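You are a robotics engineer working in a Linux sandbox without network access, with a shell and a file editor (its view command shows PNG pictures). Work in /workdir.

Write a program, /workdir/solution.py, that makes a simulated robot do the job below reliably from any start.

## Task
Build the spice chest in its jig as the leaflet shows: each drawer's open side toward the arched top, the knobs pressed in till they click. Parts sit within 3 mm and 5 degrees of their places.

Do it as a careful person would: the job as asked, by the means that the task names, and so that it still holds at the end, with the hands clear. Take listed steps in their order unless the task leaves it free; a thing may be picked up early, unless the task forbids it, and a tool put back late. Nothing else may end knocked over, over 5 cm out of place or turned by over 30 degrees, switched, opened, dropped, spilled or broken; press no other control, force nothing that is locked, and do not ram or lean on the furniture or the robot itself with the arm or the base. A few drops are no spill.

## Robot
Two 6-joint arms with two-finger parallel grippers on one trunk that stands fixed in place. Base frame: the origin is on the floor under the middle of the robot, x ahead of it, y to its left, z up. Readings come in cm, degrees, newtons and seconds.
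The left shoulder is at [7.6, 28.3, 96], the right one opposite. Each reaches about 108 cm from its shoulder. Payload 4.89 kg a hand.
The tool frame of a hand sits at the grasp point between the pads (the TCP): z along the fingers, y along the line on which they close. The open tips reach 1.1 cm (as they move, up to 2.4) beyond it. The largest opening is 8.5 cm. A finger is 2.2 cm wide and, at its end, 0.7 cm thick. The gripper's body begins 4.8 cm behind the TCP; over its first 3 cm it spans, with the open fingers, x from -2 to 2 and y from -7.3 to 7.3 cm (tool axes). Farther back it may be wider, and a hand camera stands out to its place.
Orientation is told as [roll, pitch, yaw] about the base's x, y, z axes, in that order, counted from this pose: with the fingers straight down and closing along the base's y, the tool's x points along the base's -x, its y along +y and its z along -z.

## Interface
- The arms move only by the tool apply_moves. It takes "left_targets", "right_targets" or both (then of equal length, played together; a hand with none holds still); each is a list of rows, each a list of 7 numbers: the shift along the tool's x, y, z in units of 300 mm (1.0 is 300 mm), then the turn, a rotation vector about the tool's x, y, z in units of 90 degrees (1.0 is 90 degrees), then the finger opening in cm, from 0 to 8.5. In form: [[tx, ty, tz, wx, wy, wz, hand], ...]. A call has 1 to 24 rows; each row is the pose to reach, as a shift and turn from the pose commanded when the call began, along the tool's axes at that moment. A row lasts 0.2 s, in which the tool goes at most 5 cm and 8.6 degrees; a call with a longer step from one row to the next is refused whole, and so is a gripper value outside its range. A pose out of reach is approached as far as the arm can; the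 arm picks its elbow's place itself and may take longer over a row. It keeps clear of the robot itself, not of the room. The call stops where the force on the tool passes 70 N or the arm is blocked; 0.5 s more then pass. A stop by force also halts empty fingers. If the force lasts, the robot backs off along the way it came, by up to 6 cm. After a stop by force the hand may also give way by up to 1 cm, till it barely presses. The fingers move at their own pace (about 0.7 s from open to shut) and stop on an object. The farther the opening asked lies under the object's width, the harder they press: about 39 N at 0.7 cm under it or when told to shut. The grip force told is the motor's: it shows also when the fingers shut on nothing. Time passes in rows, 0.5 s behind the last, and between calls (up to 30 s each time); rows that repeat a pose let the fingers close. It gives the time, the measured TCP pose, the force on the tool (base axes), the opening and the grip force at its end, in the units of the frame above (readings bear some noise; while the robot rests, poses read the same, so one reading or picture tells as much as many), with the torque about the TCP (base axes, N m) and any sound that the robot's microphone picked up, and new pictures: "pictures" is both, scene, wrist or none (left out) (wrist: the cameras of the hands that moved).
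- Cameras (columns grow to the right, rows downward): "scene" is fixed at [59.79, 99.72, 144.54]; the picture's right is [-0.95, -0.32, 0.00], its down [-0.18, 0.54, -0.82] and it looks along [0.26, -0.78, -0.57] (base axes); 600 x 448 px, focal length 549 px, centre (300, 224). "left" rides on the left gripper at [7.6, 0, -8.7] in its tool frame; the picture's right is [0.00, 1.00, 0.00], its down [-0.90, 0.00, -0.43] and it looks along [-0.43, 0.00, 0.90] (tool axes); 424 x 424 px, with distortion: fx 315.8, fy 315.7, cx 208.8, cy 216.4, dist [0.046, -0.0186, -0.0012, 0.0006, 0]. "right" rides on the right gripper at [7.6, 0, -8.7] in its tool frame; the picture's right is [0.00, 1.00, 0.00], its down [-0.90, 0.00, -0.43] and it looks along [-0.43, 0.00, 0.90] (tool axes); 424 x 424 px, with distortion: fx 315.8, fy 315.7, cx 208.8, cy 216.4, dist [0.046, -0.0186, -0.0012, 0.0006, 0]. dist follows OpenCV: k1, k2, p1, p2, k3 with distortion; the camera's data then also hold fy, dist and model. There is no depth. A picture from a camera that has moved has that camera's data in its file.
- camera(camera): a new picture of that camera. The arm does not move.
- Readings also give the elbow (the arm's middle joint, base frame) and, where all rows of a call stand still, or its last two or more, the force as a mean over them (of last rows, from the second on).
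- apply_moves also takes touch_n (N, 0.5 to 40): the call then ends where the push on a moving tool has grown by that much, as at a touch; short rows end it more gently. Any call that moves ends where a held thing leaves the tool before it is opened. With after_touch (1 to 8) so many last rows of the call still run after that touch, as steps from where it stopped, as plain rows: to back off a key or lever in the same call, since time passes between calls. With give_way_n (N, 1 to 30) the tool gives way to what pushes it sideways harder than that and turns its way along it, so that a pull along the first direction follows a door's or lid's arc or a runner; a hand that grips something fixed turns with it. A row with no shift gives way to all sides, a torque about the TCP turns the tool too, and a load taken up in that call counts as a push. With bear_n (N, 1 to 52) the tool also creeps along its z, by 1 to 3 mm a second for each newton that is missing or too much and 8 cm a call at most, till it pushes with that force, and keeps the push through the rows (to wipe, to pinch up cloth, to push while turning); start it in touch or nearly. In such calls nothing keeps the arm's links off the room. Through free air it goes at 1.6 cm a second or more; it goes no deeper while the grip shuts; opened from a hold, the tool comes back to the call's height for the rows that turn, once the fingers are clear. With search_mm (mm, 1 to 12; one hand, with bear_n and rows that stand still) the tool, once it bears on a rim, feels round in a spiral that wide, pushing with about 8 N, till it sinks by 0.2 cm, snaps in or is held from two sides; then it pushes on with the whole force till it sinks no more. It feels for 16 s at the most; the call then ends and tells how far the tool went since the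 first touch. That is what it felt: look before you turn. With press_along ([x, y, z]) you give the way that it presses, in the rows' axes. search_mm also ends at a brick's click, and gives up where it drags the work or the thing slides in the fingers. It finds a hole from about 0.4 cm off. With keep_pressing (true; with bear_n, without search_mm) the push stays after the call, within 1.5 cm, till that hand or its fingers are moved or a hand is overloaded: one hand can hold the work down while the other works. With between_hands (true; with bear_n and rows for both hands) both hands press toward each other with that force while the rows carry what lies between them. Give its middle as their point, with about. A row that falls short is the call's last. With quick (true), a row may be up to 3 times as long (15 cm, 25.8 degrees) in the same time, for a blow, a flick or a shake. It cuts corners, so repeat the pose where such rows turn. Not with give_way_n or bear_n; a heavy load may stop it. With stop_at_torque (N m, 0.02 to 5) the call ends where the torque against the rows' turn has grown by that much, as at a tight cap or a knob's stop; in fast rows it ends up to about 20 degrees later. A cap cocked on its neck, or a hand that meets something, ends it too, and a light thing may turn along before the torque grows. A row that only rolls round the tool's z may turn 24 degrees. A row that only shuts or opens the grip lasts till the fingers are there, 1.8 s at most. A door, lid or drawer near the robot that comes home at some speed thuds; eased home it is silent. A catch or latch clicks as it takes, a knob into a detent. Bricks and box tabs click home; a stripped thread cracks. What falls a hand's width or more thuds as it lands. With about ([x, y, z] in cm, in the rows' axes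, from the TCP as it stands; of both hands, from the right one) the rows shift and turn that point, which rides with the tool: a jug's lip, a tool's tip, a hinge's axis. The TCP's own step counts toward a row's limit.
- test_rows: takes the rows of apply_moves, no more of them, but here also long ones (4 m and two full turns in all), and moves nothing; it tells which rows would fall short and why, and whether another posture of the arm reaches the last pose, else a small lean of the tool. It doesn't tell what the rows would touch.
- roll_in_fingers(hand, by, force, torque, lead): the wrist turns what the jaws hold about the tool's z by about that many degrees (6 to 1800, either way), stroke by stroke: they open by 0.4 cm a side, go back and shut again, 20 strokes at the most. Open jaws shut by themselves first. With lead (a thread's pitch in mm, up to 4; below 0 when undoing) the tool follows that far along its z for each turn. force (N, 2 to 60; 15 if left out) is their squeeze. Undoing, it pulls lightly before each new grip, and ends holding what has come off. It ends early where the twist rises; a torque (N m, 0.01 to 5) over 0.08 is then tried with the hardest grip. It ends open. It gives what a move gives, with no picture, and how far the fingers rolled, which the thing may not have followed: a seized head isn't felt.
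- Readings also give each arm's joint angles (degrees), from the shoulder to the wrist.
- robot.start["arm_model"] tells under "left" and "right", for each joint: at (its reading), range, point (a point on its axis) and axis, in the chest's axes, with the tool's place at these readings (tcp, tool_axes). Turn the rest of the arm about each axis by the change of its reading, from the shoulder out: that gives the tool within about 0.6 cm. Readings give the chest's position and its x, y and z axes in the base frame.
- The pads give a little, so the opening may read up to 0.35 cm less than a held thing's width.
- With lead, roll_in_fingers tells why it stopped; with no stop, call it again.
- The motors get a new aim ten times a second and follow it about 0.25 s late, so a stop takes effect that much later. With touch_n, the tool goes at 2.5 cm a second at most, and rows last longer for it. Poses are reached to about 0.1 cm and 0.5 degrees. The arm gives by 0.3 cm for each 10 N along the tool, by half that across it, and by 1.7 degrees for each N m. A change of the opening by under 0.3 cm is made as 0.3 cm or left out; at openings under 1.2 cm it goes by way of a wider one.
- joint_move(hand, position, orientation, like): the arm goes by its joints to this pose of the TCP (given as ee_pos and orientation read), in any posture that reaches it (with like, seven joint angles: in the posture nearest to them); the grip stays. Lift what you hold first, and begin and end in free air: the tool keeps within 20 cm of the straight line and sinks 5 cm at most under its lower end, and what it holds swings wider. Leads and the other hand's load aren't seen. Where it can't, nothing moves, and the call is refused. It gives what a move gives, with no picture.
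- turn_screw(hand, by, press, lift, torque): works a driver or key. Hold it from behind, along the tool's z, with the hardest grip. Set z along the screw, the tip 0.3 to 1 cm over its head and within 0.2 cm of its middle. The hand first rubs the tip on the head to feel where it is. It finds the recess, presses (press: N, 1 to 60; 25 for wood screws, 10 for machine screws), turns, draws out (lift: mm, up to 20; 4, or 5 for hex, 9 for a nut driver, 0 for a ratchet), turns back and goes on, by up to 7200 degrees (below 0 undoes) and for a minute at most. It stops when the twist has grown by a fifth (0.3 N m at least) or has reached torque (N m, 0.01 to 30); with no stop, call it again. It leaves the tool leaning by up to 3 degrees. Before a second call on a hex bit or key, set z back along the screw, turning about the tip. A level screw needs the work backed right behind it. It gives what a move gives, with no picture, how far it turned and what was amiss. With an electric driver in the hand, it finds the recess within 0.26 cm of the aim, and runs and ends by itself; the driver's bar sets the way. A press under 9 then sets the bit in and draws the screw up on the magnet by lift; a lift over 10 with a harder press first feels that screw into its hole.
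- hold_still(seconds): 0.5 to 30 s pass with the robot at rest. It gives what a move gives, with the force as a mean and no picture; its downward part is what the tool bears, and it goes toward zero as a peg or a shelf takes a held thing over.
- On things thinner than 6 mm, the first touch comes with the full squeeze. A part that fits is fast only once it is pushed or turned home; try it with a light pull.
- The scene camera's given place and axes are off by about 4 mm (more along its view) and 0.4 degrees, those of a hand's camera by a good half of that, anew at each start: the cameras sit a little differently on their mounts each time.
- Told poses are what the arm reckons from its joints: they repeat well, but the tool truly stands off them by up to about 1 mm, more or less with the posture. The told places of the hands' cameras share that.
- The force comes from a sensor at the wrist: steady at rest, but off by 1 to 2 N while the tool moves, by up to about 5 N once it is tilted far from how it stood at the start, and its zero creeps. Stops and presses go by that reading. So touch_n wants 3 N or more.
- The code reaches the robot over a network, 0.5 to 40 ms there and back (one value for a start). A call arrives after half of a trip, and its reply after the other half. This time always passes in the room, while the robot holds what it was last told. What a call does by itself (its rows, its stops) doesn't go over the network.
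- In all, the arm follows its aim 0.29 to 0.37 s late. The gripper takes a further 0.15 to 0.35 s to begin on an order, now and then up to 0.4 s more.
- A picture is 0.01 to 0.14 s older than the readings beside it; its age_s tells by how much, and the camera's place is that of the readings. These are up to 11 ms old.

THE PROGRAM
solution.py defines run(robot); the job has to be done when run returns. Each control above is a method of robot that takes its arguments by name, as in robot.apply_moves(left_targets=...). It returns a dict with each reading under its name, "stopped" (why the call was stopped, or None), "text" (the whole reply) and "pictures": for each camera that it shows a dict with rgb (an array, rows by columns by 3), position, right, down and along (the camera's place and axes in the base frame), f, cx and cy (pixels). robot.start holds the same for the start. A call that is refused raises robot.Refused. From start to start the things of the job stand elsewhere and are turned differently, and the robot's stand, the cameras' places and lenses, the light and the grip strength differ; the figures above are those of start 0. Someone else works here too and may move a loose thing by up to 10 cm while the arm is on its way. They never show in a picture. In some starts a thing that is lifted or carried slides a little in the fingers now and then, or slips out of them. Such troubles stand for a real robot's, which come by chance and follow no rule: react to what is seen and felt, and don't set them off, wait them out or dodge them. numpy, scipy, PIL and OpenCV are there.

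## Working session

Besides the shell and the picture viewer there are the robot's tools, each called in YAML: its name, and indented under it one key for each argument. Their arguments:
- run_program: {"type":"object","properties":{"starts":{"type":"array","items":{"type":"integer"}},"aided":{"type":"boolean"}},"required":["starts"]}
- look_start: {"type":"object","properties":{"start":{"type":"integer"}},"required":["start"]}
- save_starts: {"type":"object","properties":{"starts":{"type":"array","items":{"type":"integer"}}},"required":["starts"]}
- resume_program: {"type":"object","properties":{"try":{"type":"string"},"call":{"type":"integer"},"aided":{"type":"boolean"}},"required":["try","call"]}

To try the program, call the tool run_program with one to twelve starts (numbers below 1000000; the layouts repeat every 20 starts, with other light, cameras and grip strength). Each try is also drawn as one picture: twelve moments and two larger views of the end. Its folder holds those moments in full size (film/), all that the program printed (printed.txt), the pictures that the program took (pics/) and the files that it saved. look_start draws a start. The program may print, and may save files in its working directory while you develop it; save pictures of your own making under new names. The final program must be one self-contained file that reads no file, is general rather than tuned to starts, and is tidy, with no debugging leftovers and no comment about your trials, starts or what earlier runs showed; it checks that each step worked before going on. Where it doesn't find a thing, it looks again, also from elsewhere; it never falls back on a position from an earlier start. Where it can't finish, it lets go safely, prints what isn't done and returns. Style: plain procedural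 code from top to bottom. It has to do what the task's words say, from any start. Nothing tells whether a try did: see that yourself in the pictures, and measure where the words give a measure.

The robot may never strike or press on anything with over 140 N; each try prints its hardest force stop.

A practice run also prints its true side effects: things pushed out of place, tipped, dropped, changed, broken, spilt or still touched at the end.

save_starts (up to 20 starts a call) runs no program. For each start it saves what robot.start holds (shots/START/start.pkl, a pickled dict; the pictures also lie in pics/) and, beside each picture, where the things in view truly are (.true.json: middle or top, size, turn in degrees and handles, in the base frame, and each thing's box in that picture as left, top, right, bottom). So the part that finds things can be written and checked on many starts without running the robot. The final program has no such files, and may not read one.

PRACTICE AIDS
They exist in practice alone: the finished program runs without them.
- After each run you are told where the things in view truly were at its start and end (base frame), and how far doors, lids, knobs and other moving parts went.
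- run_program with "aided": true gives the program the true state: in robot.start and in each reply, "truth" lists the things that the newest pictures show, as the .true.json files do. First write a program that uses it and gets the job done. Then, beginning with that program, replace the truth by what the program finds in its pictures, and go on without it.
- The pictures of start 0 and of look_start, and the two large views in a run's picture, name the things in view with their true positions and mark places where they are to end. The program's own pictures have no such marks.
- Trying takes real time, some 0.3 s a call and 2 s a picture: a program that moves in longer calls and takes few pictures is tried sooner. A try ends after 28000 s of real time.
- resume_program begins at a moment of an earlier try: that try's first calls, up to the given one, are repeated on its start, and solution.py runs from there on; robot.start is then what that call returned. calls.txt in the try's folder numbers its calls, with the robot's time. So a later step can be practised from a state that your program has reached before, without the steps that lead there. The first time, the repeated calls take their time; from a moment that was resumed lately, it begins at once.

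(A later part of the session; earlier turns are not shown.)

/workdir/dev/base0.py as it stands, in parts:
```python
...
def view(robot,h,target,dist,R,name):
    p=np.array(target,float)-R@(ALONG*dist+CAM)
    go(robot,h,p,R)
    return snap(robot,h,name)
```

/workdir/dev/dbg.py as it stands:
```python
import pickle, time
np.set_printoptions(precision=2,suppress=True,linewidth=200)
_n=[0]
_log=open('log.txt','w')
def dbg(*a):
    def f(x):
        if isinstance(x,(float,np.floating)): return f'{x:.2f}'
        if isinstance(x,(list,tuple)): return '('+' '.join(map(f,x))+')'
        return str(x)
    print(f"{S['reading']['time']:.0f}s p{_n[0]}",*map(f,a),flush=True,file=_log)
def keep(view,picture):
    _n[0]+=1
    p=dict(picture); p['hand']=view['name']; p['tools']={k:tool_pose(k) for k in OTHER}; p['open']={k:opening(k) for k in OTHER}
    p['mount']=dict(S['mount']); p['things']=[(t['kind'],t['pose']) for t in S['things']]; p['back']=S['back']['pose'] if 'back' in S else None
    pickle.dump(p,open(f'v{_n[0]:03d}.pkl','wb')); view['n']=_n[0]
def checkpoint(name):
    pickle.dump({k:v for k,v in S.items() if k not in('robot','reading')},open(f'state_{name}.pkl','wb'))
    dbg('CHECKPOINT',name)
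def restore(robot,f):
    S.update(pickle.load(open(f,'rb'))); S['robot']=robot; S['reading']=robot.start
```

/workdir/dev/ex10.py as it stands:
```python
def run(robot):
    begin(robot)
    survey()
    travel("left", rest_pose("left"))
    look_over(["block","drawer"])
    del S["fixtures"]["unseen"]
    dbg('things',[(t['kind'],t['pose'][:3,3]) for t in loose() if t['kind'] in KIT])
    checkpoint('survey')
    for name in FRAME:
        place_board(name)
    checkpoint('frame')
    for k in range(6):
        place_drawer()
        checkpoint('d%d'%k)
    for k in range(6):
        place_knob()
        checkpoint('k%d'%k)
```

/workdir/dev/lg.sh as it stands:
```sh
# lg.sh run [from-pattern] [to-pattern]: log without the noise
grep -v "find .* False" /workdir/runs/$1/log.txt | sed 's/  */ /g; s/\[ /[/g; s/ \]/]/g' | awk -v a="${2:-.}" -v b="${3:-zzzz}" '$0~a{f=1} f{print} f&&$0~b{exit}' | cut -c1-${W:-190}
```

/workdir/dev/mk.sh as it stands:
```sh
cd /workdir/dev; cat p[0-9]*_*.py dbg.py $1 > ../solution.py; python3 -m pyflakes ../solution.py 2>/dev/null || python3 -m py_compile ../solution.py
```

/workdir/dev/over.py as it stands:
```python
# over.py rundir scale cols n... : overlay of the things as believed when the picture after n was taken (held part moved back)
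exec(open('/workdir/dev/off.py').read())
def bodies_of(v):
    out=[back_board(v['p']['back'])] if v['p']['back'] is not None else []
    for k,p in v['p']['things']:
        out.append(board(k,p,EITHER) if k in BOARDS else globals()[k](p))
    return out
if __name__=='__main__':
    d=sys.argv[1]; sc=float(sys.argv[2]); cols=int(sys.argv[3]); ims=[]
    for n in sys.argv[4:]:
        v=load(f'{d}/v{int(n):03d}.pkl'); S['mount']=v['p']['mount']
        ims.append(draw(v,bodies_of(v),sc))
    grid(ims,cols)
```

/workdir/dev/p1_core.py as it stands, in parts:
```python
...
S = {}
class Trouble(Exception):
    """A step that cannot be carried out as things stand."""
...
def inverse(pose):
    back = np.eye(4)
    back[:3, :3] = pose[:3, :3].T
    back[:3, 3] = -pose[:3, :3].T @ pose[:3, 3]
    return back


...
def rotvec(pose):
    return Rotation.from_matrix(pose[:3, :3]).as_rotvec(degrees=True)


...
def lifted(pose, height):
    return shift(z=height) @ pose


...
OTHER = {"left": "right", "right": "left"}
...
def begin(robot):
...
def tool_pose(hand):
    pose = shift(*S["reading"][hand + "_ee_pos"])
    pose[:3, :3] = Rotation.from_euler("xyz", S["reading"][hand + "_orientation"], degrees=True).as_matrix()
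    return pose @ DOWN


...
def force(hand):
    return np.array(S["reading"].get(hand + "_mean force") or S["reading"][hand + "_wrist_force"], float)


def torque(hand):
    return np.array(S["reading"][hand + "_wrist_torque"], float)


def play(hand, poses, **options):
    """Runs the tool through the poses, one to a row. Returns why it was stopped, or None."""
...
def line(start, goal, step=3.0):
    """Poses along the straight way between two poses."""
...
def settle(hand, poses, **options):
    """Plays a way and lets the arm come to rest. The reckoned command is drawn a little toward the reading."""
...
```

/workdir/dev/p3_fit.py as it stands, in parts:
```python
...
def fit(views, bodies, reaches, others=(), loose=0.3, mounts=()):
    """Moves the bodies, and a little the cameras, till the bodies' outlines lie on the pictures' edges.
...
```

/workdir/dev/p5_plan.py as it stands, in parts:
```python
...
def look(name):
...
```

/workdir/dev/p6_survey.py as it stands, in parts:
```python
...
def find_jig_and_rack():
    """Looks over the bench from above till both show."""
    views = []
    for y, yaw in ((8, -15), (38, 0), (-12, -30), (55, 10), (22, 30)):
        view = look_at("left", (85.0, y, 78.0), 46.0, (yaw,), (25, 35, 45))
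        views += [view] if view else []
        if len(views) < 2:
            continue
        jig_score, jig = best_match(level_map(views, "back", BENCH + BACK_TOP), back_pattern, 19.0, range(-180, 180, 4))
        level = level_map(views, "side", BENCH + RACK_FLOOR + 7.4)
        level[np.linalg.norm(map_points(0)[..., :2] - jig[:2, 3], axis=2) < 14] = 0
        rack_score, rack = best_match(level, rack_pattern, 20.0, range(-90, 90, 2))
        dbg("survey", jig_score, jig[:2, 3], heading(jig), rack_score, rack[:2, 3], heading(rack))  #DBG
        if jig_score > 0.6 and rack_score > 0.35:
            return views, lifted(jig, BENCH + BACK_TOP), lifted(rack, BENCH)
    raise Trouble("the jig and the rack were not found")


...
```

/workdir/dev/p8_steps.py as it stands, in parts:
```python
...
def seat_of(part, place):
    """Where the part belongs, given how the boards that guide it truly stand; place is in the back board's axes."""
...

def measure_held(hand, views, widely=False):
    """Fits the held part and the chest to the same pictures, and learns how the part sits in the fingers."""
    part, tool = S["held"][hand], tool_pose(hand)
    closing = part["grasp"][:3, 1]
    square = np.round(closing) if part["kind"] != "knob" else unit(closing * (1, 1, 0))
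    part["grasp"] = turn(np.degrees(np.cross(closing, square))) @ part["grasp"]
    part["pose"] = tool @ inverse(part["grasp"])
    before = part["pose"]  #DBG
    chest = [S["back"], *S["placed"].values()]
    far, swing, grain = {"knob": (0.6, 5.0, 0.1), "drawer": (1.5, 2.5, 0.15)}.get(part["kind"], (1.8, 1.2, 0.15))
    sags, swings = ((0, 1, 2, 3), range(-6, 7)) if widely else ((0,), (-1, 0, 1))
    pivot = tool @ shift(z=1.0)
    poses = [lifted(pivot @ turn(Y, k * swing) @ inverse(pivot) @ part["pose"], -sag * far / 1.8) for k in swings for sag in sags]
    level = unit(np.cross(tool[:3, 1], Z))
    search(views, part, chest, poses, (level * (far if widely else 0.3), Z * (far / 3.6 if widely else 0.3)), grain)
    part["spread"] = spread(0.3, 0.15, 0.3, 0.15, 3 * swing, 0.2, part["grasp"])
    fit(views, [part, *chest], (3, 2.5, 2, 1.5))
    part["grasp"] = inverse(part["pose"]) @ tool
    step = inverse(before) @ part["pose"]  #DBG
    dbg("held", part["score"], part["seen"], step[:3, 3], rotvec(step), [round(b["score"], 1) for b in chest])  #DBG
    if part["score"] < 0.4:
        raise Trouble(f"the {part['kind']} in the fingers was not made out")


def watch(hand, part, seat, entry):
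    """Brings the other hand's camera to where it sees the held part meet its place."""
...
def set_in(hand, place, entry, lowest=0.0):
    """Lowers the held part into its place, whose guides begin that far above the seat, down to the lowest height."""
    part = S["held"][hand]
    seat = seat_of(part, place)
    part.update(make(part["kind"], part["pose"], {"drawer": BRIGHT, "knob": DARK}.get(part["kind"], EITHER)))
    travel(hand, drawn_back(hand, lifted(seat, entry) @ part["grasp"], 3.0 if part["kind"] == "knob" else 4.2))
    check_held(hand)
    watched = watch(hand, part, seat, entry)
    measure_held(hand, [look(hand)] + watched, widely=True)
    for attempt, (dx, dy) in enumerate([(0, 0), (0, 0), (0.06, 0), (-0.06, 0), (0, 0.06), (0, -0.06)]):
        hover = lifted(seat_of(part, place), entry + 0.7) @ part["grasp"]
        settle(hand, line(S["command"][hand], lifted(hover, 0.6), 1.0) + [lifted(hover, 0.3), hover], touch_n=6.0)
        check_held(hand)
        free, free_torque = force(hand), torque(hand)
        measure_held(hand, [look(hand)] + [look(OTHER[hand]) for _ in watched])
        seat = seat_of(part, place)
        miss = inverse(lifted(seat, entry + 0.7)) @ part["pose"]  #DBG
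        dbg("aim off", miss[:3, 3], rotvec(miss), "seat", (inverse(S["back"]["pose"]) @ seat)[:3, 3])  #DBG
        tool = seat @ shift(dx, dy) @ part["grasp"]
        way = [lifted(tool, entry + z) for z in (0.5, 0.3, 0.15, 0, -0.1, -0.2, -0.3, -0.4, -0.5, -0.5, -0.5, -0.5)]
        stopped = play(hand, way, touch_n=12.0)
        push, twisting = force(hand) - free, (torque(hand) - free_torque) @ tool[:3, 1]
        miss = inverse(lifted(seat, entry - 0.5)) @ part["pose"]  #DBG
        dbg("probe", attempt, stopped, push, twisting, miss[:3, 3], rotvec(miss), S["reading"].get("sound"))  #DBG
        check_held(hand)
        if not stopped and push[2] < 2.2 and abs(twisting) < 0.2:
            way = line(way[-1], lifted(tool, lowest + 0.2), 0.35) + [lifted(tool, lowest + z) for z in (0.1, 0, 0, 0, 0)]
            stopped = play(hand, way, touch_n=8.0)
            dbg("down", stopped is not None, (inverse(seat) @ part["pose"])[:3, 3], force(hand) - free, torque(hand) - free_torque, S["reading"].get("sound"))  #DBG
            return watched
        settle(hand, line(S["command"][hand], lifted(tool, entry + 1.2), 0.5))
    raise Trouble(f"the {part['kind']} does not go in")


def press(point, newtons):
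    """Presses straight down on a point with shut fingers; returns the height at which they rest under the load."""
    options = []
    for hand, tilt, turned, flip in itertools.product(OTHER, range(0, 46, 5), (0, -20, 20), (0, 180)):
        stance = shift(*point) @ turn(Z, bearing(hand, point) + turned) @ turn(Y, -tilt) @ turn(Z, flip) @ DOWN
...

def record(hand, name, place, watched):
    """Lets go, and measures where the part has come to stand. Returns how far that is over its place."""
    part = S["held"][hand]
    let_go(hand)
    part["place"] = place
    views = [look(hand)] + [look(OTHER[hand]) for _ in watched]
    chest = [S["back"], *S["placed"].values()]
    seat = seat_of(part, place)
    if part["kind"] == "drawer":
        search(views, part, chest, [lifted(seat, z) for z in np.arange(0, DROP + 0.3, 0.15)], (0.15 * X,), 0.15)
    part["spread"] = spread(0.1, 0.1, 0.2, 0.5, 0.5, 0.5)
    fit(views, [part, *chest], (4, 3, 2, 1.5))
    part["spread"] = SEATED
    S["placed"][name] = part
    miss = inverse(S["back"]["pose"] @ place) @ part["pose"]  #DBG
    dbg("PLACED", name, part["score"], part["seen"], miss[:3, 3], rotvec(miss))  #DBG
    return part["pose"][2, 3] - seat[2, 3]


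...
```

resume_program:
  try: "017_start13"
  call: 142

```text
start 13: the program ran to its end; ended at 318 s after 15 calls; force stops 0; side effects: chest shelf is still touched; picture: runs/018_start13/film.png
truly, at the start (base frame, cm): divider middle [77.1, 41.4, 78.4], turned -99.0 degrees; side board middle [80.9, 40.8, 78.7], turned -99.0 degrees; divider middle [84.8, 40.2, 78.4], turned 81.0 degrees; side board middle [88.6, 39.6, 78.7], turned 81.0 degrees; end board middle [92.5, 39.0, 78.4], turned -99.0 degrees; notched shelf board middle [96.3, 38.4, 78.4], turned -99.0 degrees; end board middle [100.2, 37.8, 78.4], turned 81.0 degrees; spice drawer middle [91.8, -20.6, 77.6], turned 155.0 degrees; spice drawer middle [95.7, -28.9, 77.6], turned 179.0 degrees; spice drawer middle [87.4, -33.0, 77.6], turned 91.0 degrees; spice drawer middle [104.9, -31.6, 77.6], turned -121.0 degrees; spice drawer middle [73.9, -42.7, 77.6], turned 64.0 degrees; spice drawer middle [88.0, -44.7, 77.6], turned -5.0 degrees; turned knob middle [68.0, 11.2, 75.0], turned -131.0 degrees; turned knob middle [62.7, -11.6, 75.6], turned -107.0 degrees; turned knob middle [99.2, -18.2, 75.0], turned 56.0 degrees
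truly, at the end (base frame, cm): divider middle [76.8, 41.4, 78.4], turned -99.0 degrees; side board middle [84.9, 17.7, 79.6], turned -180.0 degrees; divider middle [84.5, 40.2, 78.4], turned 81.0 degrees; side board middle [84.9, -5.7, 79.6], turned 0.0 degrees; end board middle [79.1, 6.0, 79.9], turned -90.0 degrees; notched shelf board middle [84.9, 6.0, 80.3], turned -90.0 degrees; end board middle [90.7, 6.0, 79.9], turned 90.0 degrees; spice drawer middle [91.8, -20.6, 77.6], turned 155.0 degrees; spice drawer middle [95.7, -28.9, 77.6], turned 179.0 degrees; spice drawer middle [87.4, -33.0, 77.6], turned 91.0 degrees; spice drawer middle [104.9, -31.6, 77.6], turned -121.0 degrees; spice drawer middle [88.0, -44.7, 77.6], turned -5.0 degrees; turned knob middle [68.0, 11.2, 75.0], turned -131.0 degrees; turned knob middle [62.7, -11.6, 75.6], turned -107.0 degrees; turned knob middle [99.2, -18.2, 75.0], turned 56.0 degrees; turned knob middle [63.5, 4.7, 75.0], turned 68.0 degrees
time: 302.4
left_ee_pos: [84.85, 6.1, 85.15]
left_orientation: [-0.5, -0.2, 90.0]
left_wrist_force: [0.6, 2.6, -1.4]
left_wrist_torque: [-0.08, -0.11, -0.01]
left_grip_width: 0.81
left_grip_force: 26.0
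left_joint angles: [15.7, 60.5, 0.0, 40.7, 101.6, 90.3, 105.7]
left_elbow: [41.41, 31.29, 116.9]
right_ee_pos: [70.99, -2.03, 97.6]
right_orientation: [0.0, -32.5, 30.1]
right_wrist_force: [0.9, 0.6, 0.6]
right_wrist_torque: [-0.09, 0.11, 0.01]
right_grip_width: 8.53
right_grip_force: 0.0
right_joint angles: [19.7, 28.2, 0.0, 93.7, 154.0, 84.4, -8.8]
right_elbow: [24.69, -34.59, 133.4]
left join
['stopped', 'text', 'time', 'left_ee_pos', 'left_orientation', 'left_wrist_force', 'left_wrist_torque', 'left_grip_width', 'left_grip_force', 'left_joint angles', 'left_elbow', 'right_ee_pos', 'right_orientation', 'right_wrist_force', 'right_wrist_torque', 'right_grip_width', 'right_grip_force', 'right_joint angles', 'right_elbow', "left joints allow a turn about the tool's z of", 'chest position', 'chest axes', 'stopped in row 14 (left hand)', 'pictures', 'arm_model']
```

```bash
cd /workdir/dev; sh lg.sh 018_start13
```

```text
303s p0 1 None [0. -0.03 0.09] [0.3 0.2 0.] [1.5 3.6 1.4] [-0.14 -0.12 0.02] None
304s p0 2 None [0.03 -0.03 -0.01] [0.2 0.2 0.] [1.8 4.2 3.9] [-0.13 -0.07 0.] None
306s p0 3 None [0.04 -0.02 -0.04] [0.1 0.2 0.] [0.4 4.1 6.4] [-0.14 -0.02 0.01] None
307s p0 4 None [0.05 0. -0.1] [0. 0.2 0.] [-0.5 4.5 8.4] [-0.19 -0.03 0.03] None
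308s p0 5 None [0.02 0.03 -0.18] [0. 0.2 0.] [-0.8 5. 11.1] [-0.21 0.04 -0.01] None
309s p0 6 None [0.05 0.01 -0.24] [0. 0. 0.] [-0.1 6.2 13.1] [-0.18 -0.01 -0.01] None
310s p0 7 None [0.05 0.04 -0.36] [-0. 0.1 0.1] [-0.8 6.6 14.4] [-0.19 -0.03 0.03] None
311s p0 8 None [0.03 0.05 -0.43] [0. -0. 0.1] [-0.7 6.7 16.9] [-0.19 0.02 0.03] None
312s p0 9 None [0.04 0.03 -0.5] [0. -0. 0.1] [-1.2 7.1 19.6] [-0.22 0.04 0.03] None
313s p0 10 None [0.04 0.03 -0.62] [0. -0. 0.1] [-1.7 7.2 21.3] [-0.21 0.02 0.04] None
314s p0 11 None [0.04 0.04 -0.72] [-0.1 -0.1 0.1] [-2. 7.7 23.2] [-0.24 0.04 0.03] None
315s p0 12 None [0.04 0.05 -0.84] [-0.1 -0.1 0.1] [-2.1 7.9 24.5] [-0.25 0.07 0.02] None
316s p0 13 None [0.06 0.07 -0.97] [-0.1 -0.1 0.1] [-2.5 7.7 25.7] [-0.22 0.07 0.03] None
317s p0 14 None [0.06 0.05 -1.15] [-0.1 -0.1 0.1] [-2.9 7.9 25.9] [-0.27 0.03 0.01] None
318s p0 15 None [0.04 -0.04 -2.67] [0.4 0.2 0.] [2.8 2.7 1.8] [-0.02 -0.08 0.] None
```

```bash
cd /workdir/dev; cat > ex11.py <<'E'
def run(robot):
    begin(robot)
    h='left'; S['grip'][h]=0.0
    t=S['command'][h]
    for k in range(1,5):
        c=S['command'][h]
        st=play(h,line(c,lifted(c,-0.7),0.1),touch_n=30.,give_way_n=2.0)
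        dbg(k,st,(tool_pose(h)-t)[:3,3],rotvec(tool_pose(h)@inverse(t)),force(h),torque(h),S['reading'].get('sound'))
        if st: break
E
sh mk.sh ex11.py
```

```text
(no output)
```

resume_program:
  try: "017_start13"
  call: 142

```text
start 13: the program ran to its end; ended at 311 s after 4 calls; force stops 0; side effects: chest shelf is still touched; chest shelf does not stay where it was left; picture: runs/019_start13/film.png
truly, at the start (base frame, cm): divider middle [77.1, 41.4, 78.4], turned -99.0 degrees; side board middle [80.9, 40.8, 78.7], turned -99.0 degrees; divider middle [84.8, 40.2, 78.4], turned 81.0 degrees; side board middle [88.6, 39.6, 78.7], turned 81.0 degrees; end board middle [92.5, 39.0, 78.4], turned -99.0 degrees; notched shelf board middle [96.3, 38.4, 78.4], turned -99.0 degrees; end board middle [100.2, 37.8, 78.4], turned 81.0 degrees; spice drawer middle [91.8, -20.6, 77.6], turned 155.0 degrees; spice drawer middle [95.7, -28.9, 77.6], turned 179.0 degrees; spice drawer middle [87.4, -33.0, 77.6], turned 91.0 degrees; spice drawer middle [104.9, -31.6, 77.6], turned -121.0 degrees; spice drawer middle [73.9, -42.7, 77.6], turned 64.0 degrees; spice drawer middle [88.0, -44.7, 77.6], turned -5.0 degrees; turned knob middle [68.0, 11.2, 75.0], turned -131.0 degrees; turned knob middle [62.7, -11.6, 75.6], turned -107.0 degrees; turned knob middle [99.2, -18.2, 75.0], turned 56.0 degrees
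truly, at the end (base frame, cm): divider middle [76.8, 41.4, 78.4], turned -99.0 degrees; side board middle [84.9, 17.7, 79.5], turned -180.0 degrees; divider middle [84.5, 40.2, 78.4], turned 81.0 degrees; side board middle [84.9, -5.7, 79.5], turned 0.0 degrees; end board middle [79.1, 6.1, 80.1], turned -90.0 degrees; notched shelf board middle [84.9, 6.1, 81.8], turned -90.0 degrees; end board middle [90.7, 6.1, 80.1], turned 90.0 degrees; spice drawer middle [91.8, -20.6, 77.6], turned 155.0 degrees; spice drawer middle [95.7, -28.9, 77.6], turned 179.0 degrees; spice drawer middle [87.4, -33.0, 77.6], turned 91.0 degrees; spice drawer middle [104.9, -31.6, 77.6], turned -121.0 degrees; spice drawer middle [88.0, -44.7, 77.6], turned -5.0 degrees; turned knob middle [68.0, 11.2, 75.0], turned -131.0 degrees; turned knob middle [62.7, -11.6, 75.6], turned -107.0 degrees; turned knob middle [99.2, -18.2, 75.0], turned 56.0 degrees; turned knob middle [63.5, 4.7, 75.0], turned 68.0 degrees
```

```bash
cd /workdir/dev; sh lg.sh 019_start13
```

```text
305s p0 1 None [0.04 0.03 -0.07] [-0.1 0.3 -0.2] [1.5 6.1 7.7] [-0.06 -0.07 0.12] None
307s p0 2 None [0.04 0.03 -0.26] [-0.4 0.1 -0.2] [-1. 7.4 16.2] [-0.18 -0.04 0.08] None
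309s p0 3 None [0.04 0.07 -0.52] [-0.5 0.1 -0.3] [-2.4 8.1 24.5] [-0.21 0.05 0.06] None
311s p0 4 None [0.08 0.06 -1.47] [-0.1 0.1 -0.2] [-0.9 5.9 21.6] [0.05 -0.01 0.11] None
```

```bash
cd /workdir/dev; python3 - <<'E'
f='p8_steps.py'; s=open(f).read()
old=s[s.index('        if not stopped and push[2] < 2.2'):s.index('        settle(hand, line(S["command"][hand], lifted(tool, entry + 1.2), 0.5))')]
new='''        if not stopped and push[2] < 2.2 and abs(twisting) < 0.2:
            if entry > 2.0:
                stopped = settle(hand, line(way[-1], lifted(tool, entry - 1.3), 0.3), touch_n=6.0)
                measure_held(hand, [look(hand)] + [look(OTHER[hand]) for _ in watched])
                miss = inverse(lifted(seat, entry - 1.3)) @ part["pose"]  #DBG
                dbg("inside", stopped is not None, miss[:3, 3], rotvec(miss), force(hand) - free)  #DBG
                tool = seat_of(part, place) @ part["grasp"]
                play(hand, [lifted(tool, entry - 1.3)] * 2)
            way = line(S["command"][hand], lifted(tool, lowest + 0.2), 0.35) + [lifted(tool, lowest + z) for z in (0.1, 0, 0, 0, 0)]
            stopped = play(hand, way, touch_n=7.0)
            dbg("down", stopped is not None, (inverse(seat) @ part["pose"])[:3, 3], force(hand) - free, torque(hand) - free_torque, S["reading"].get("sound"))  #DBG
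            return watched
'''
s=s.replace(old,new)
open(f,'w').write(s)
E
sh mk.sh ex10.py
```

```text
(no output)
```

run_program:
  starts: [13]

```text
start 13: the program crashed; ended at 561 s after 287 calls; force stops 0; side effects: none; picture: runs/020_start13/film.png
truly, at the start (base frame, cm): divider middle [77.1, 41.4, 78.4], turned -99.0 degrees; side board middle [80.9, 40.8, 78.7], turned -99.0 degrees; divider middle [84.8, 40.2, 78.4], turned 81.0 degrees; side board middle [88.6, 39.6, 78.7], turned 81.0 degrees; end board middle [92.5, 39.0, 78.4], turned -99.0 degrees; notched shelf board middle [96.3, 38.4, 78.4], turned -99.0 degrees; end board middle [100.2, 37.8, 78.4], turned 81.0 degrees; spice drawer middle [91.8, -20.6, 77.6], turned 155.0 degrees; spice drawer middle [95.7, -28.9, 77.6], turned 179.0 degrees; spice drawer middle [87.4, -33.0, 77.6], turned 91.0 degrees; spice drawer middle [104.9, -31.6, 77.6], turned -121.0 degrees; spice drawer middle [73.9, -42.7, 77.6], turned 64.0 degrees; spice drawer middle [88.0, -44.7, 77.6], turned -5.0 degrees; turned knob middle [68.0, 11.2, 75.0], turned -131.0 degrees; turned knob middle [62.7, -11.6, 75.6], turned -107.0 degrees; turned knob middle [99.2, -18.2, 75.0], turned 56.0 degrees
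truly, at the end (base frame, cm): divider middle [84.9, 9.7, 79.9], turned 180.0 degrees; side board middle [85.0, 17.6, 79.5], turned 180.0 degrees; divider middle [84.9, 2.0, 79.9], turned 0.0 degrees; side board middle [84.9, -5.7, 79.5], turned 0.0 degrees; end board middle [79.1, 5.9, 79.9], turned -90.0 degrees; notched shelf board middle [84.9, 5.9, 79.9], turned -90.0 degrees; end board middle [90.7, 5.9, 79.9], turned 90.0 degrees; spice drawer middle [82.0, -1.8, 79.9], turned -90.0 degrees; spice drawer middle [95.7, -28.9, 77.6], turned 179.0 degrees; spice drawer middle [81.0, -27.7, 77.6], turned 91.0 degrees; spice drawer middle [104.9, -31.6, 77.6], turned -121.0 degrees; spice drawer middle [73.9, -42.7, 77.6], turned 64.0 degrees; spice drawer middle [87.8, 5.9, 79.9], turned -90.0 degrees; turned knob middle [68.0, 11.2, 75.0], turned -131.0 degrees; turned knob middle [62.7, -11.6, 75.6], turned -107.0 degrees; turned knob middle [99.2, -18.2, 75.0], turned 56.0 degrees
Traceback (most recent call last):
  File "solution.py", line 1546, in run
    place_drawer()
    ~~~~~~~~~~~~^^
  File "solution.py", line 1504, in place_drawer
    hand, place = fetch("drawer", places)
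                  ~~~~~^^^^^^^^^^^^^^^^^^
  File "solution.py", line 1495, in fetch
    take(hand, part, grasp, width)
    ~~~~^^^^^^^^^^^^^^^^^^^^^^^^^^
  File "solution.py", line 1312, in take
    raise Trouble(f"the {kind} is not where it was")
<run_path>.Trouble: the drawer is not where it was
```

```bash
cd /workdir/dev; sh lg.sh 020_start13 "CHECKPOINT survey" "CHECKPOINT d5" | grep "inside\|down\|plan\|gone\|probe [1-9]"; sh lg.sh 020_start13 "CHECKPOINT d5" | head -60
```

```text
118s p22 down False [-0.03 0. -0.02] [0.87 -0.31 0.13] [0.05 0.16 0.01] None
162s p29 down False [0.04 0.02 0.02] [-0.04 0.02 -0.3] [0.04 -0.02 0.01] None
202s p38 probe 1 None [1.53 0.23 2.86] 0.22 [0.05 -0.01 0.13] [-0.11 0.41 0.] None
208s p40 probe 2 None [0.82 -0.43 2.67] 0.15 [0.1 -0.02 0.12] [-0.09 0.66 0.04] None
215s p42 probe 3 None [0.24 0.42 2.39] 0.29 [-0.06 -0.04 0.11] [0.02 0.21 -0.] None
222s p44 probe 4 None [0.73 0.45 2.36] 0.31 [-0.02 -0.01 0.04] [0.03 0.42 -0.03] None
229s p46 probe 5 None [0.73 -0.34 -0.03] -0.09 [-0.01 -0.08 0.02] [-0.07 -0.05 0.04] None
230s p48 inside False [-0.02 -0.08 0.03] [-0.09 -0.02 -0.01] [0.51 0.07 -0.09]
237s p48 down False [-0.03 -0.07 0.04] [0.34 -0.01 0.01] [0.03 0.07 -0.04] None
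282s p57 inside False [0.01 0.07 -0.02] [-0.02 0.15 0.26] [-0.22 0.12 0.57]
289s p57 down False [0.01 0.04 -0.01] [-0.2 0.35 0.39] [-0.03 -0.09 0.05] None
331s p66 probe 1 None [0.69 -0.24 1.27] -0.03 [-0. -0.05 -0.02] [-0.01 -0.09 -0.06] None
333s p68 inside False [0.04 -0.05 -0.02] [0.01 -0.03 0.08] [1.58 -0.14 0.13]
339s p68 down False [0.04 -0.05 0.07] [2.33 1.88 1.33] [0.06 0.03 0.11] None
374s p77 inside False [0.01 0.06 0.06] [-0.16 -0.25 0.2] [-0.01 -0.01 0.17]
380s p77 down False [0.03 0.01 0.03] [-0.1 -0.31 0.88] [0.04 -0.02 0.01] None
423s p86 inside False [-0.03 -0.07 -0.04] [0.23 0.3 0.12] [-0.55 0.58 -0.06]
429s p86 down False [-0.01 -0.01 0.02] [-0.48 0.53 0.45] [-0.06 -0.06 0.01] None
436s p89 gone knob [98.65 -18.86 75.04] 0.00 71.00
436s p89 plan drawer right [91.92 -20.38 81.17] tilt 0.23 0.00 camera up 0.00 6.80 via None [-2.85 -7.7]
484s p96 inside False [-0. 0.04 -0.] [0.14 -0.04 -0.07] [0.07 -0.12 -0.31]
489s p96 down False [-0.02 -0.01 3.16] [0.03 0.34 0.22] [-0.01 0. 0.] None
499s p99 plan drawer right [88.13 -44.51 81.21] tilt 22.71 22.50 camera up -0.38 6.80 via None [2.85 0.]
539s p106 inside False [-0.03 0.02 -0.06] [-0.18 -0. -0.08] [-0.62 0.02 0.05]
543s p106 down False [-0.05 0.06 3.12] [-0.04 -0.26 -0.33] [0. -0.09 0.] None
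553s p109 plan drawer right [87.45 -32.87 81.18] tilt 7.62 7.50 camera up -0.13 4.80 via None [-2.85 0.]
```

```bash
cd /workdir/dev; sh lg.sh 020_start13 "PLACED left side" "PLACED top" | cut -c1-150; python3 over.py /workdir/runs/020_start13 2 2 37 38
```

```text
122s p24 PLACED left side 0.81 469.00 [-0.04 0.03 -0.04] [-0.07 -0.01 0.06]
122s p24 grasp side tilt -8 offset 0 depth 1.50 flip 0 lean 0
127s p25 before pick side left 0.98 140.00 [-0.13 0.02 0.04] [-0.05 0.03 -0.09]
133s p25 gripped 1.00 [-0.03 -0.03 0.56] [0.01 -0.15 -0.05] [0.05 0. 0.02]
138s p25 lifted None 1.00 [-0.71 0.15 -0.44]
153s p27 held 0.48 283.00 [-0.11 0.04 -0.04] [0.03 0.08 -0.02] (0.90 0.60)
156s p29 held 0.46 291.00 [-0.01 -0. 0.03] [0. 0.03 0.08] (0.90 0.80)
156s p29 aim off [0.03 0.01 0.08] [-0.09 0.01 0.02] seat [0. -11.66 7.2]
160s p29 probe 0 None [-0.07 0.06 -0.29] -0.01 [0.02 0.01 0.04] [-0.09 0.01 0.02] None
162s p29 down False [0.04 0.02 0.02] [-0.04 0.02 -0.3] [0.04 -0.02 0.01] None
165s p31 PLACED right side 0.83 355.00 [0.08 0.05 -0.06] [0.04 -0.02 0.04]
165s p31 grasp end tilt 20 offset 0 depth 0.30 flip 0 lean 9
171s p32 before pick end left 0.85 279.00 [-0.18 0.05 -0.02] [0.06 0.11 -0.08]
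177s p32 gripped 1.00 [-0.33 0.56 0.35] [-0.14 -0.03 0.14] [-0.08 -0.01 0.02]
182s p32 lifted None 1.00 [-1.53 0.54 -0.84]
188s p34 held 0.77 368.00 [0.11 0.02 0.02] [-0.02 -0.05 -0.04] (0.90 0.90 0.90)
192s p36 held 0.76 393.00 [-0.01 -0. -0.] [-0.07 0.03 -0.07] (0.90 0.90 0.90)
192s p36 aim off [0.03 0.04 -0.01] [-0.26 0.17 0.1] seat [5.81 0.02 7.2]
195s p36 probe 0 None [1.12 -0.31 2.42] 0.04 [0.05 0.04 0.13] [-0.07 -0.53 0.04] None
198s p38 held 0.76 395.00 [-0.02 -0.03 0.01] [-0.1 -0.05 -0.06] (0.80 0.90 0.90)
198s p38 aim off [-0.03 -0.04 -0.01] [0.08 -0.29 0.23] seat [5.78 0.02 7.2]
202s p38 probe 1 None [1.53 0.23 2.86] 0.22 [0.05 -0.01 0.13] [-0.11 0.41 0.] None
205s p40 held 0.76 396.00 [0.03 -0.01 -0.02] [-0.09 0.35 0.05] (0.80 0.90 0.90)
205s p40 aim off [0.03 0.01 -0.] [0. 0.26 0.] seat [5.77 0.02 7.2]
208s p40 probe 2 None [0.82 -0.43 2.67] 0.15 [0.1 -0.02 0.12] [-0.09 0.66 0.04] None
212s p42 held 0.76 396.00 [-0.01 0.01 0.] [-0.07 0.24 0.04] (0.90 0.90 0.90)
212s p42 aim off [0.05 0.01 0.02] [0.02 0.51 -0.] seat [5.77 0.03 7.2]
215s p42 probe 3 None [0.24 0.42 2.39] 0.29 [-0.06 -0.04 0.11] [0.02 0.21 -0.] None
219s p44 held 0.76 397.00 [0.06 0. 0.] [-0.06 0.91 0.02] (0.90 0.90 0.90)
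219s p44 aim off [0.06 0.05 0.02] [0.12 0.72 -0.06] seat [5.77 0.03 7.2]
222s p44 probe 4 None [0.73 0.45 2.36] 0.31 [-0.02 -0.01 0.04] [0.03 0.42 -0.03] None
225s p46 held 0.75 401.00 [0.04 0.02 -0.01] [-0.06 1.04 0.04] (0.90 0.90 0.90)
225s p46 aim off [0.07 -0.01 -0.02] [0.12 1.05 -0.02] seat [5.77 0.03 7.2]
229s p46 probe 5 None [0.73 -0.34 -0.03] -0.09 [-0.01 -0.08 0.02] [-0.07 -0.05 0.04] None
230s p48 held 0.72 374.00 [-0.01 0.02 0.02] [-0.08 0.03 0.08] (0.80 0.90 0.90)
230s p48 inside False [-0.02 -0.08 0.03] [-0.09 -0.02 -0.01] [0.51 0.07 -0.09]
237s p48 down False [-0.03 -0.07 0.04] [0.34 -0.01 0.01] [0.03 0.07 -0.04] None
240s p50 PLACED top end board 0.84 525.00 [-0.05 0.05 -0.01] [0.15 0.03 -0.3]
```

View /tmp/a.png

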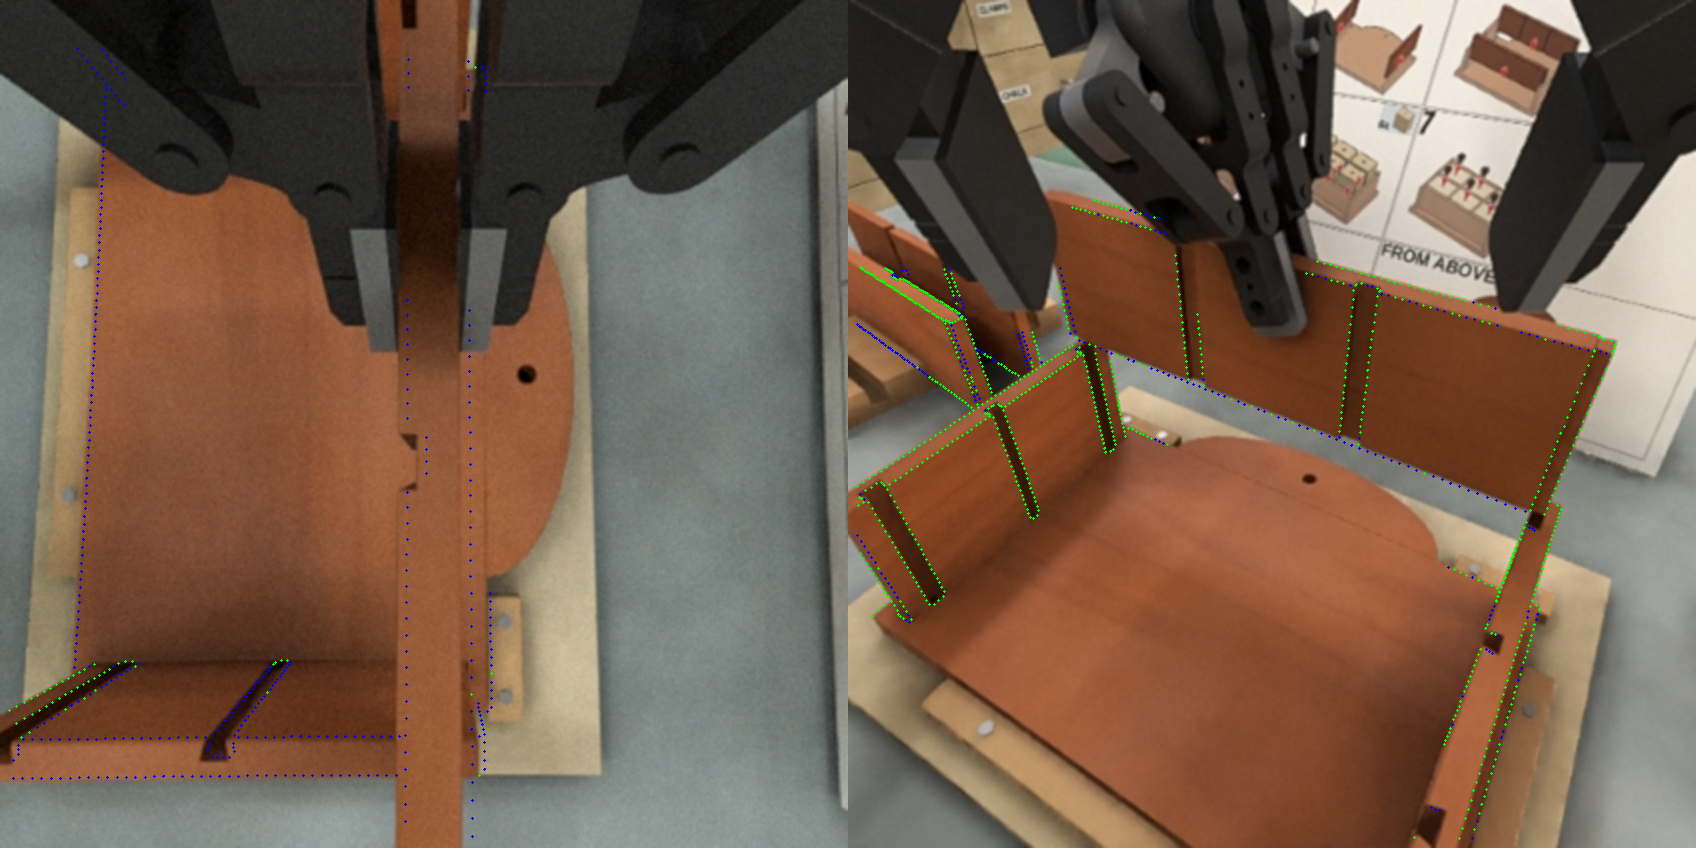

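```bash
cd /workdir/dev; python3 - <<'E'
f='p8_steps.py'; s=open(f).read()
s=s.replace('''    fit(views, [part, *chest], (3, 2.5, 2, 1.5))
    part["grasp"]''','''    fit(views, [part, *chest], (4, 3, 2, 1.5), loose=0.8)
    part["grasp"]''')
s=s.replace('''    watched = watch(hand, part, seat, entry)
    measure_held(hand, [look(hand)] + watched, widely=True)''','''    views = watch(hand, part, seat, entry) + [look(hand)]
    measure_held(hand, views, widely=True)''')
s=s.replace('measure_held(hand, [look(hand)] + [look(OTHER[hand]) for _ in watched])','measure_held(hand, renew(views))')
s=s.replace('            return watched\n','            return views\n')
s=s.replace('''def measure_held(''','''def renew(views):
    """Takes the pictures again; each keeps what has been learnt of its camera's true place."""
    views[:] = [dict(look(view["name"]), nudge=view["nudge"]) for view in views]
    return views


def measure_held(''')
s=s.replace('def record(hand, name, place, watched):','def record(hand, name, place, views):')
s=s.replace('    views = [look(hand)] + [look(OTHER[hand]) for _ in watched]\n','    renew(views)\n')
s=s.replace('fit(views, [part, *chest], (4, 3, 2, 1.5))\n','fit(views, [part, *chest], (4, 3, 2, 1.5), loose=0.8)\n')
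open(f,'w').write(s)
E
cat >> dbg.py <<'E'
def attempt0(step,*a):
    for k in range(4):
        try: return step(*a)
        except Trouble as t:
            dbg('TROUBLE',t,S['reading']['stopped'])
            if any(p is not None for p in S['held'].values()): raise
    raise Trouble('gave up')
E
cat > ex11.py <<'E'
def run(robot):
    restore(robot,'/workdir/runs/020_start13/state_d1.pkl')
    for k in range(2,6):
        attempt0(place_drawer)
        checkpoint('d%d'%k)
    attempt0(place_knob)
E
sh mk.sh ex11.py; grep CHECK ../runs/020_start13/log.txt; grep -n " 54[5-9]\.\| 55[01]\." ../runs/020_start13/calls.txt
```

```text
77s p17 CHECKPOINT survey
433s p88 CHECKPOINT frame
493s p98 CHECKPOINT d0
547s p108 CHECKPOINT d1
278:278 545.0 s apply_moves
279:279 547.0 s apply_moves
280:280 547.1 s camera
281:281 547.1 s camera
282:282 549.2 s apply_moves
```

resume_program:
  try: "020_start13"
  call: 281

```text
start 13: the program ran to its end; ended at 825 s after 141 calls; force stops 0; side effects: none; picture: runs/021_start13/film.png
truly, at the start (base frame, cm): divider middle [77.1, 41.4, 78.4], turned -99.0 degrees; side board middle [80.9, 40.8, 78.7], turned -99.0 degrees; divider middle [84.8, 40.2, 78.4], turned 81.0 degrees; side board middle [88.6, 39.6, 78.7], turned 81.0 degrees; end board middle [92.5, 39.0, 78.4], turned -99.0 degrees; notched shelf board middle [96.3, 38.4, 78.4], turned -99.0 degrees; end board middle [100.2, 37.8, 78.4], turned 81.0 degrees; spice drawer middle [91.8, -20.6, 77.6], turned 155.0 degrees; spice drawer middle [95.7, -28.9, 77.6], turned 179.0 degrees; spice drawer middle [87.4, -33.0, 77.6], turned 91.0 degrees; spice drawer middle [104.9, -31.6, 77.6], turned -121.0 degrees; spice drawer middle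 [73.9, -42.7, 77.6], turned 64.0 degrees; spice drawer middle [88.0, -44.7, 77.6], turned -5.0 degrees; turned knob middle [68.0, 11.2, 75.0], turned -131.0 degrees; turned knob middle [62.7, -11.6, 75.6], turned -107.0 degrees; turned knob middle [99.2, -18.2, 75.0], turned 56.0 degrees
truly, at the end (base frame, cm): divider middle [84.9, 9.7, 79.9], turned 180.0 degrees; side board middle [85.0, 17.6, 79.5], turned 180.0 degrees; divider middle [84.9, 2.0, 79.9], turned 0.0 degrees; side board middle [84.9, -5.7, 79.5], turned 0.0 degrees; end board middle [79.1, 5.9, 79.9], turned -90.0 degrees; notched shelf board middle [84.9, 5.9, 79.9], turned -90.0 degrees; end board middle [90.8, 5.9, 79.9], turned 90.0 degrees; spice drawer middle [82.1, -1.8, 79.9], turned -90.0 degrees; spice drawer middle [87.7, -1.8, 79.9], turned -90.0 degrees; spice drawer middle [82.1, 5.9, 79.9], turned -90.0 degrees; spice drawer middle [87.8, 13.6, 79.9], turned -90.0 degrees; spice drawer middle [82.1, 13.5, 79.9], turned -90.0 degrees; spice drawer middle [87.8, 5.9, 79.9], turned -90.0 degrees; turned knob middle [62.7, -11.6, 75.6], turned -107.0 degrees; turned knob middle [99.2, -18.2, 75.0], turned 56.0 degrees; turned knob middle [82.1, -1.8, 84.2], turned -142.0 degrees
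```

```bash
cd /workdir/dev; sh lg.sh 021_start13 . "CHECKPOINT d5" | grep "inside\|TROU\|plan\|gone\|probe [1-9]\|PLAC"; W=900 sh lg.sh 021_start13 "CHECKPOINT d5" | head -60
```

```text
553s p1 plan drawer right [87.46 -32.87 81.19] tilt 7.60 7.50 camera up -0.13 4.80 via None [-2.85 0.]
561s p2 TROUBLE the drawer is not where it was None
567s p3 plan drawer right [81.06 -27.52 81.18] tilt 7.51 7.50 camera up -0.13 4.80 via None [-2.85 0.]
605s p10 inside False [-0.02 -0.02 0.03] [-0.17 0.08 0.05] [-0.65 -0.76 -0.01]
613s p12 PLACED (drawer -2.85 0.00) 1.00 93.00 [0.11 -0.06 -0.01] [-0.11 -0.24 0.15]
619s p13 plan drawer right [95.77 -28.61 81.17] tilt 14.88 15.00 camera up -0.26 4.80 via None [2.85 -7.7]
653s p20 inside False [0.01 -0.01 0.05] [-0.15 0.56 -0.01] [-0.45 -0.31 0.29]
662s p22 PLACED (drawer 2.85 -7.70) 1.00 50.00 [0.05 -0.07 -0.] [-0.04 0.06 -0.21]
668s p23 plan drawer right [74. -42.51 81.18] tilt 22.24 22.50 camera up 0.38 6.80 via None [-2.85 7.7]
711s p30 inside False [0. 0.03 0.01] [-0.05 -0.04 -0.13] [-0.15 -0.17 0.43]
719s p32 PLACED (drawer -2.85 7.70) 1.00 92.00 [0.12 0.01 -0.01] [-0.02 -0.02 -0.2]
729s p33 plan drawer right [104.98 -31.48 81.2] tilt 37.72 37.50 camera up -0.61 6.80 via None [2.85 7.7]
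760s p40 inside False [-0. 0.02 -0.07] [-0.41 -0.05 -0.15] [0.23 -0.03 -0.7]
768s p42 PLACED (drawer 2.85 7.70) 1.00 92.00 [0.07 -0.01 0.] [0.04 0.2 -0.21]
768s p42 CHECKPOINT d5
768s p42 pairing ((3.00 3.00 3.00 3.00 3.00 3.00) (3.00 3.00 3.00 3.00 3.00 3.00) (3.00 3.00 3.00 3.00 3.00 3.00) (2.00 2.00 2.00 2.00 2.00 2.00) (4.00 4.00 4.00 4.00 4.00 4.00))
775s p43 find knob True 0.95 88.00 1 [64.11 -26.45 75.] -47.29 0.17
775s p43 pairing ((3.00 3.00 3.00 3.00 3.00 3.00) (3.00 3.00 3.00 3.00 3.00 3.00) (3.00 3.00 3.00 3.00 3.00 3.00) (4.00 4.00 4.00 4.00 4.00 4.00) (2.00 2.00 2.00 2.00 2.00 2.00))
775s p43 plan knob right [64.11 -26.45 75.] tilt 42.88 37.50 camera up -0.61 2.00 via None [-2.85 -7.7]
784s p44 before pick knob right 0.95 93.00 [-0.13 0. -0.] [-1.73 -5.54 -5.41]
788s p44 gripped 1.92 [0.92 1.07 -1.36] [-0.07 0.21 0.15] [0.06 -0.03 -0.04]
792s p44 lifted None 1.92 [0.71 0.79 -1.73]
801s p46 held 0.89 89.00 [0.24 -0.07 0.1] [-0.02 2.34 -0.01] (1.00 0.90 0.80 1.00 0.70 0.50 0.90 0.00 1.00 1.00 1.00 1.00 1.00 1.00)
804s p48 held 0.81 89.00 [-0.03 0.01 -0.04] [-0.01 0.46 -0.] (1.00 0.90 0.70 1.00 0.60 0.60 0.90 0.00 1.00 1.00 1.00 1.00 1.00 1.00)
804s p48 aim off [-0.05 0.05 0.] [0.07 0.5 -0.07] seat [-2.95 -7.74 8.81]
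807s p48 probe 0 None [-0.61 -0.01 0.44] -0.02 [-0.05 0.03 0.04] [0.23 0. -0.08] None
809s p48 down False [-0.05 0.05 0.22] [-0.81 -0.09 0.48] [0.01 -0.05 0.01] None
813s p50 PLACED (knob -2.85 -7.70) 0.80 114.00 [0.1 0.08 0.16] [0.07 -0.09 -0.08]
823s p50 press right [0. 0. 27.89] False [0.1 0.01 -0.18] [-2.83 -0.29 28.] None
823s p50 time: 822.7
left_ee_pos: [72.67, 9.34, 96.61]
left_orientation: [0.0, -32.4, -49.9]
left_wrist_force: [-1.8, 1.4, -0.2]
left_wrist_torque: [-0.26, -0.14, 0.09]
left_grip_width: 8.53
left_grip_force: 0.1
left_joint angles: [8.9, 26.9, 0.0, 95.8, 148.3, 69.4, -36.2]
left_elbow: [24.9, 38.31, 133.89]
right_ee_pos: [82.12, -1.73, 88.22]
right_orientation: [0.0, -0.8, 27.8]
right_wrist_force: [-3.1, -0.9, 27.6]
right_wrist_torque: [-0.01, 0.12, 0.03]
right_grip_width: 0.0
right_grip_force: 15.8
right_joint angles: [18.9, 58.1, 0.0, 41.0, 99.8, 89.9, -9.0]
right_elbow: [39.89, -29.7, 118.4]
right joints allow a turn about the tool's z of: [180.0, -160.0]
chest position: [-0.06, 0.01, 96.0]
chest axes: [[1.0, 0.0, 0.0008], [0.0, 1.0, 0.0], [-0.0008, 0.0, 1.0]]
heard: snap (stopped text time left_ee_pos left_orientation left_wrist_force left_wrist_torque left_grip_width left_grip_force left_joint angles left_elbow right_ee_pos right_orientation right_wrist_force right_wrist_torque right_grip_width right_grip_force right_joint angles right_elbow right joints allow a turn about the tool's z of chest position chest axes heard pictures)
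```

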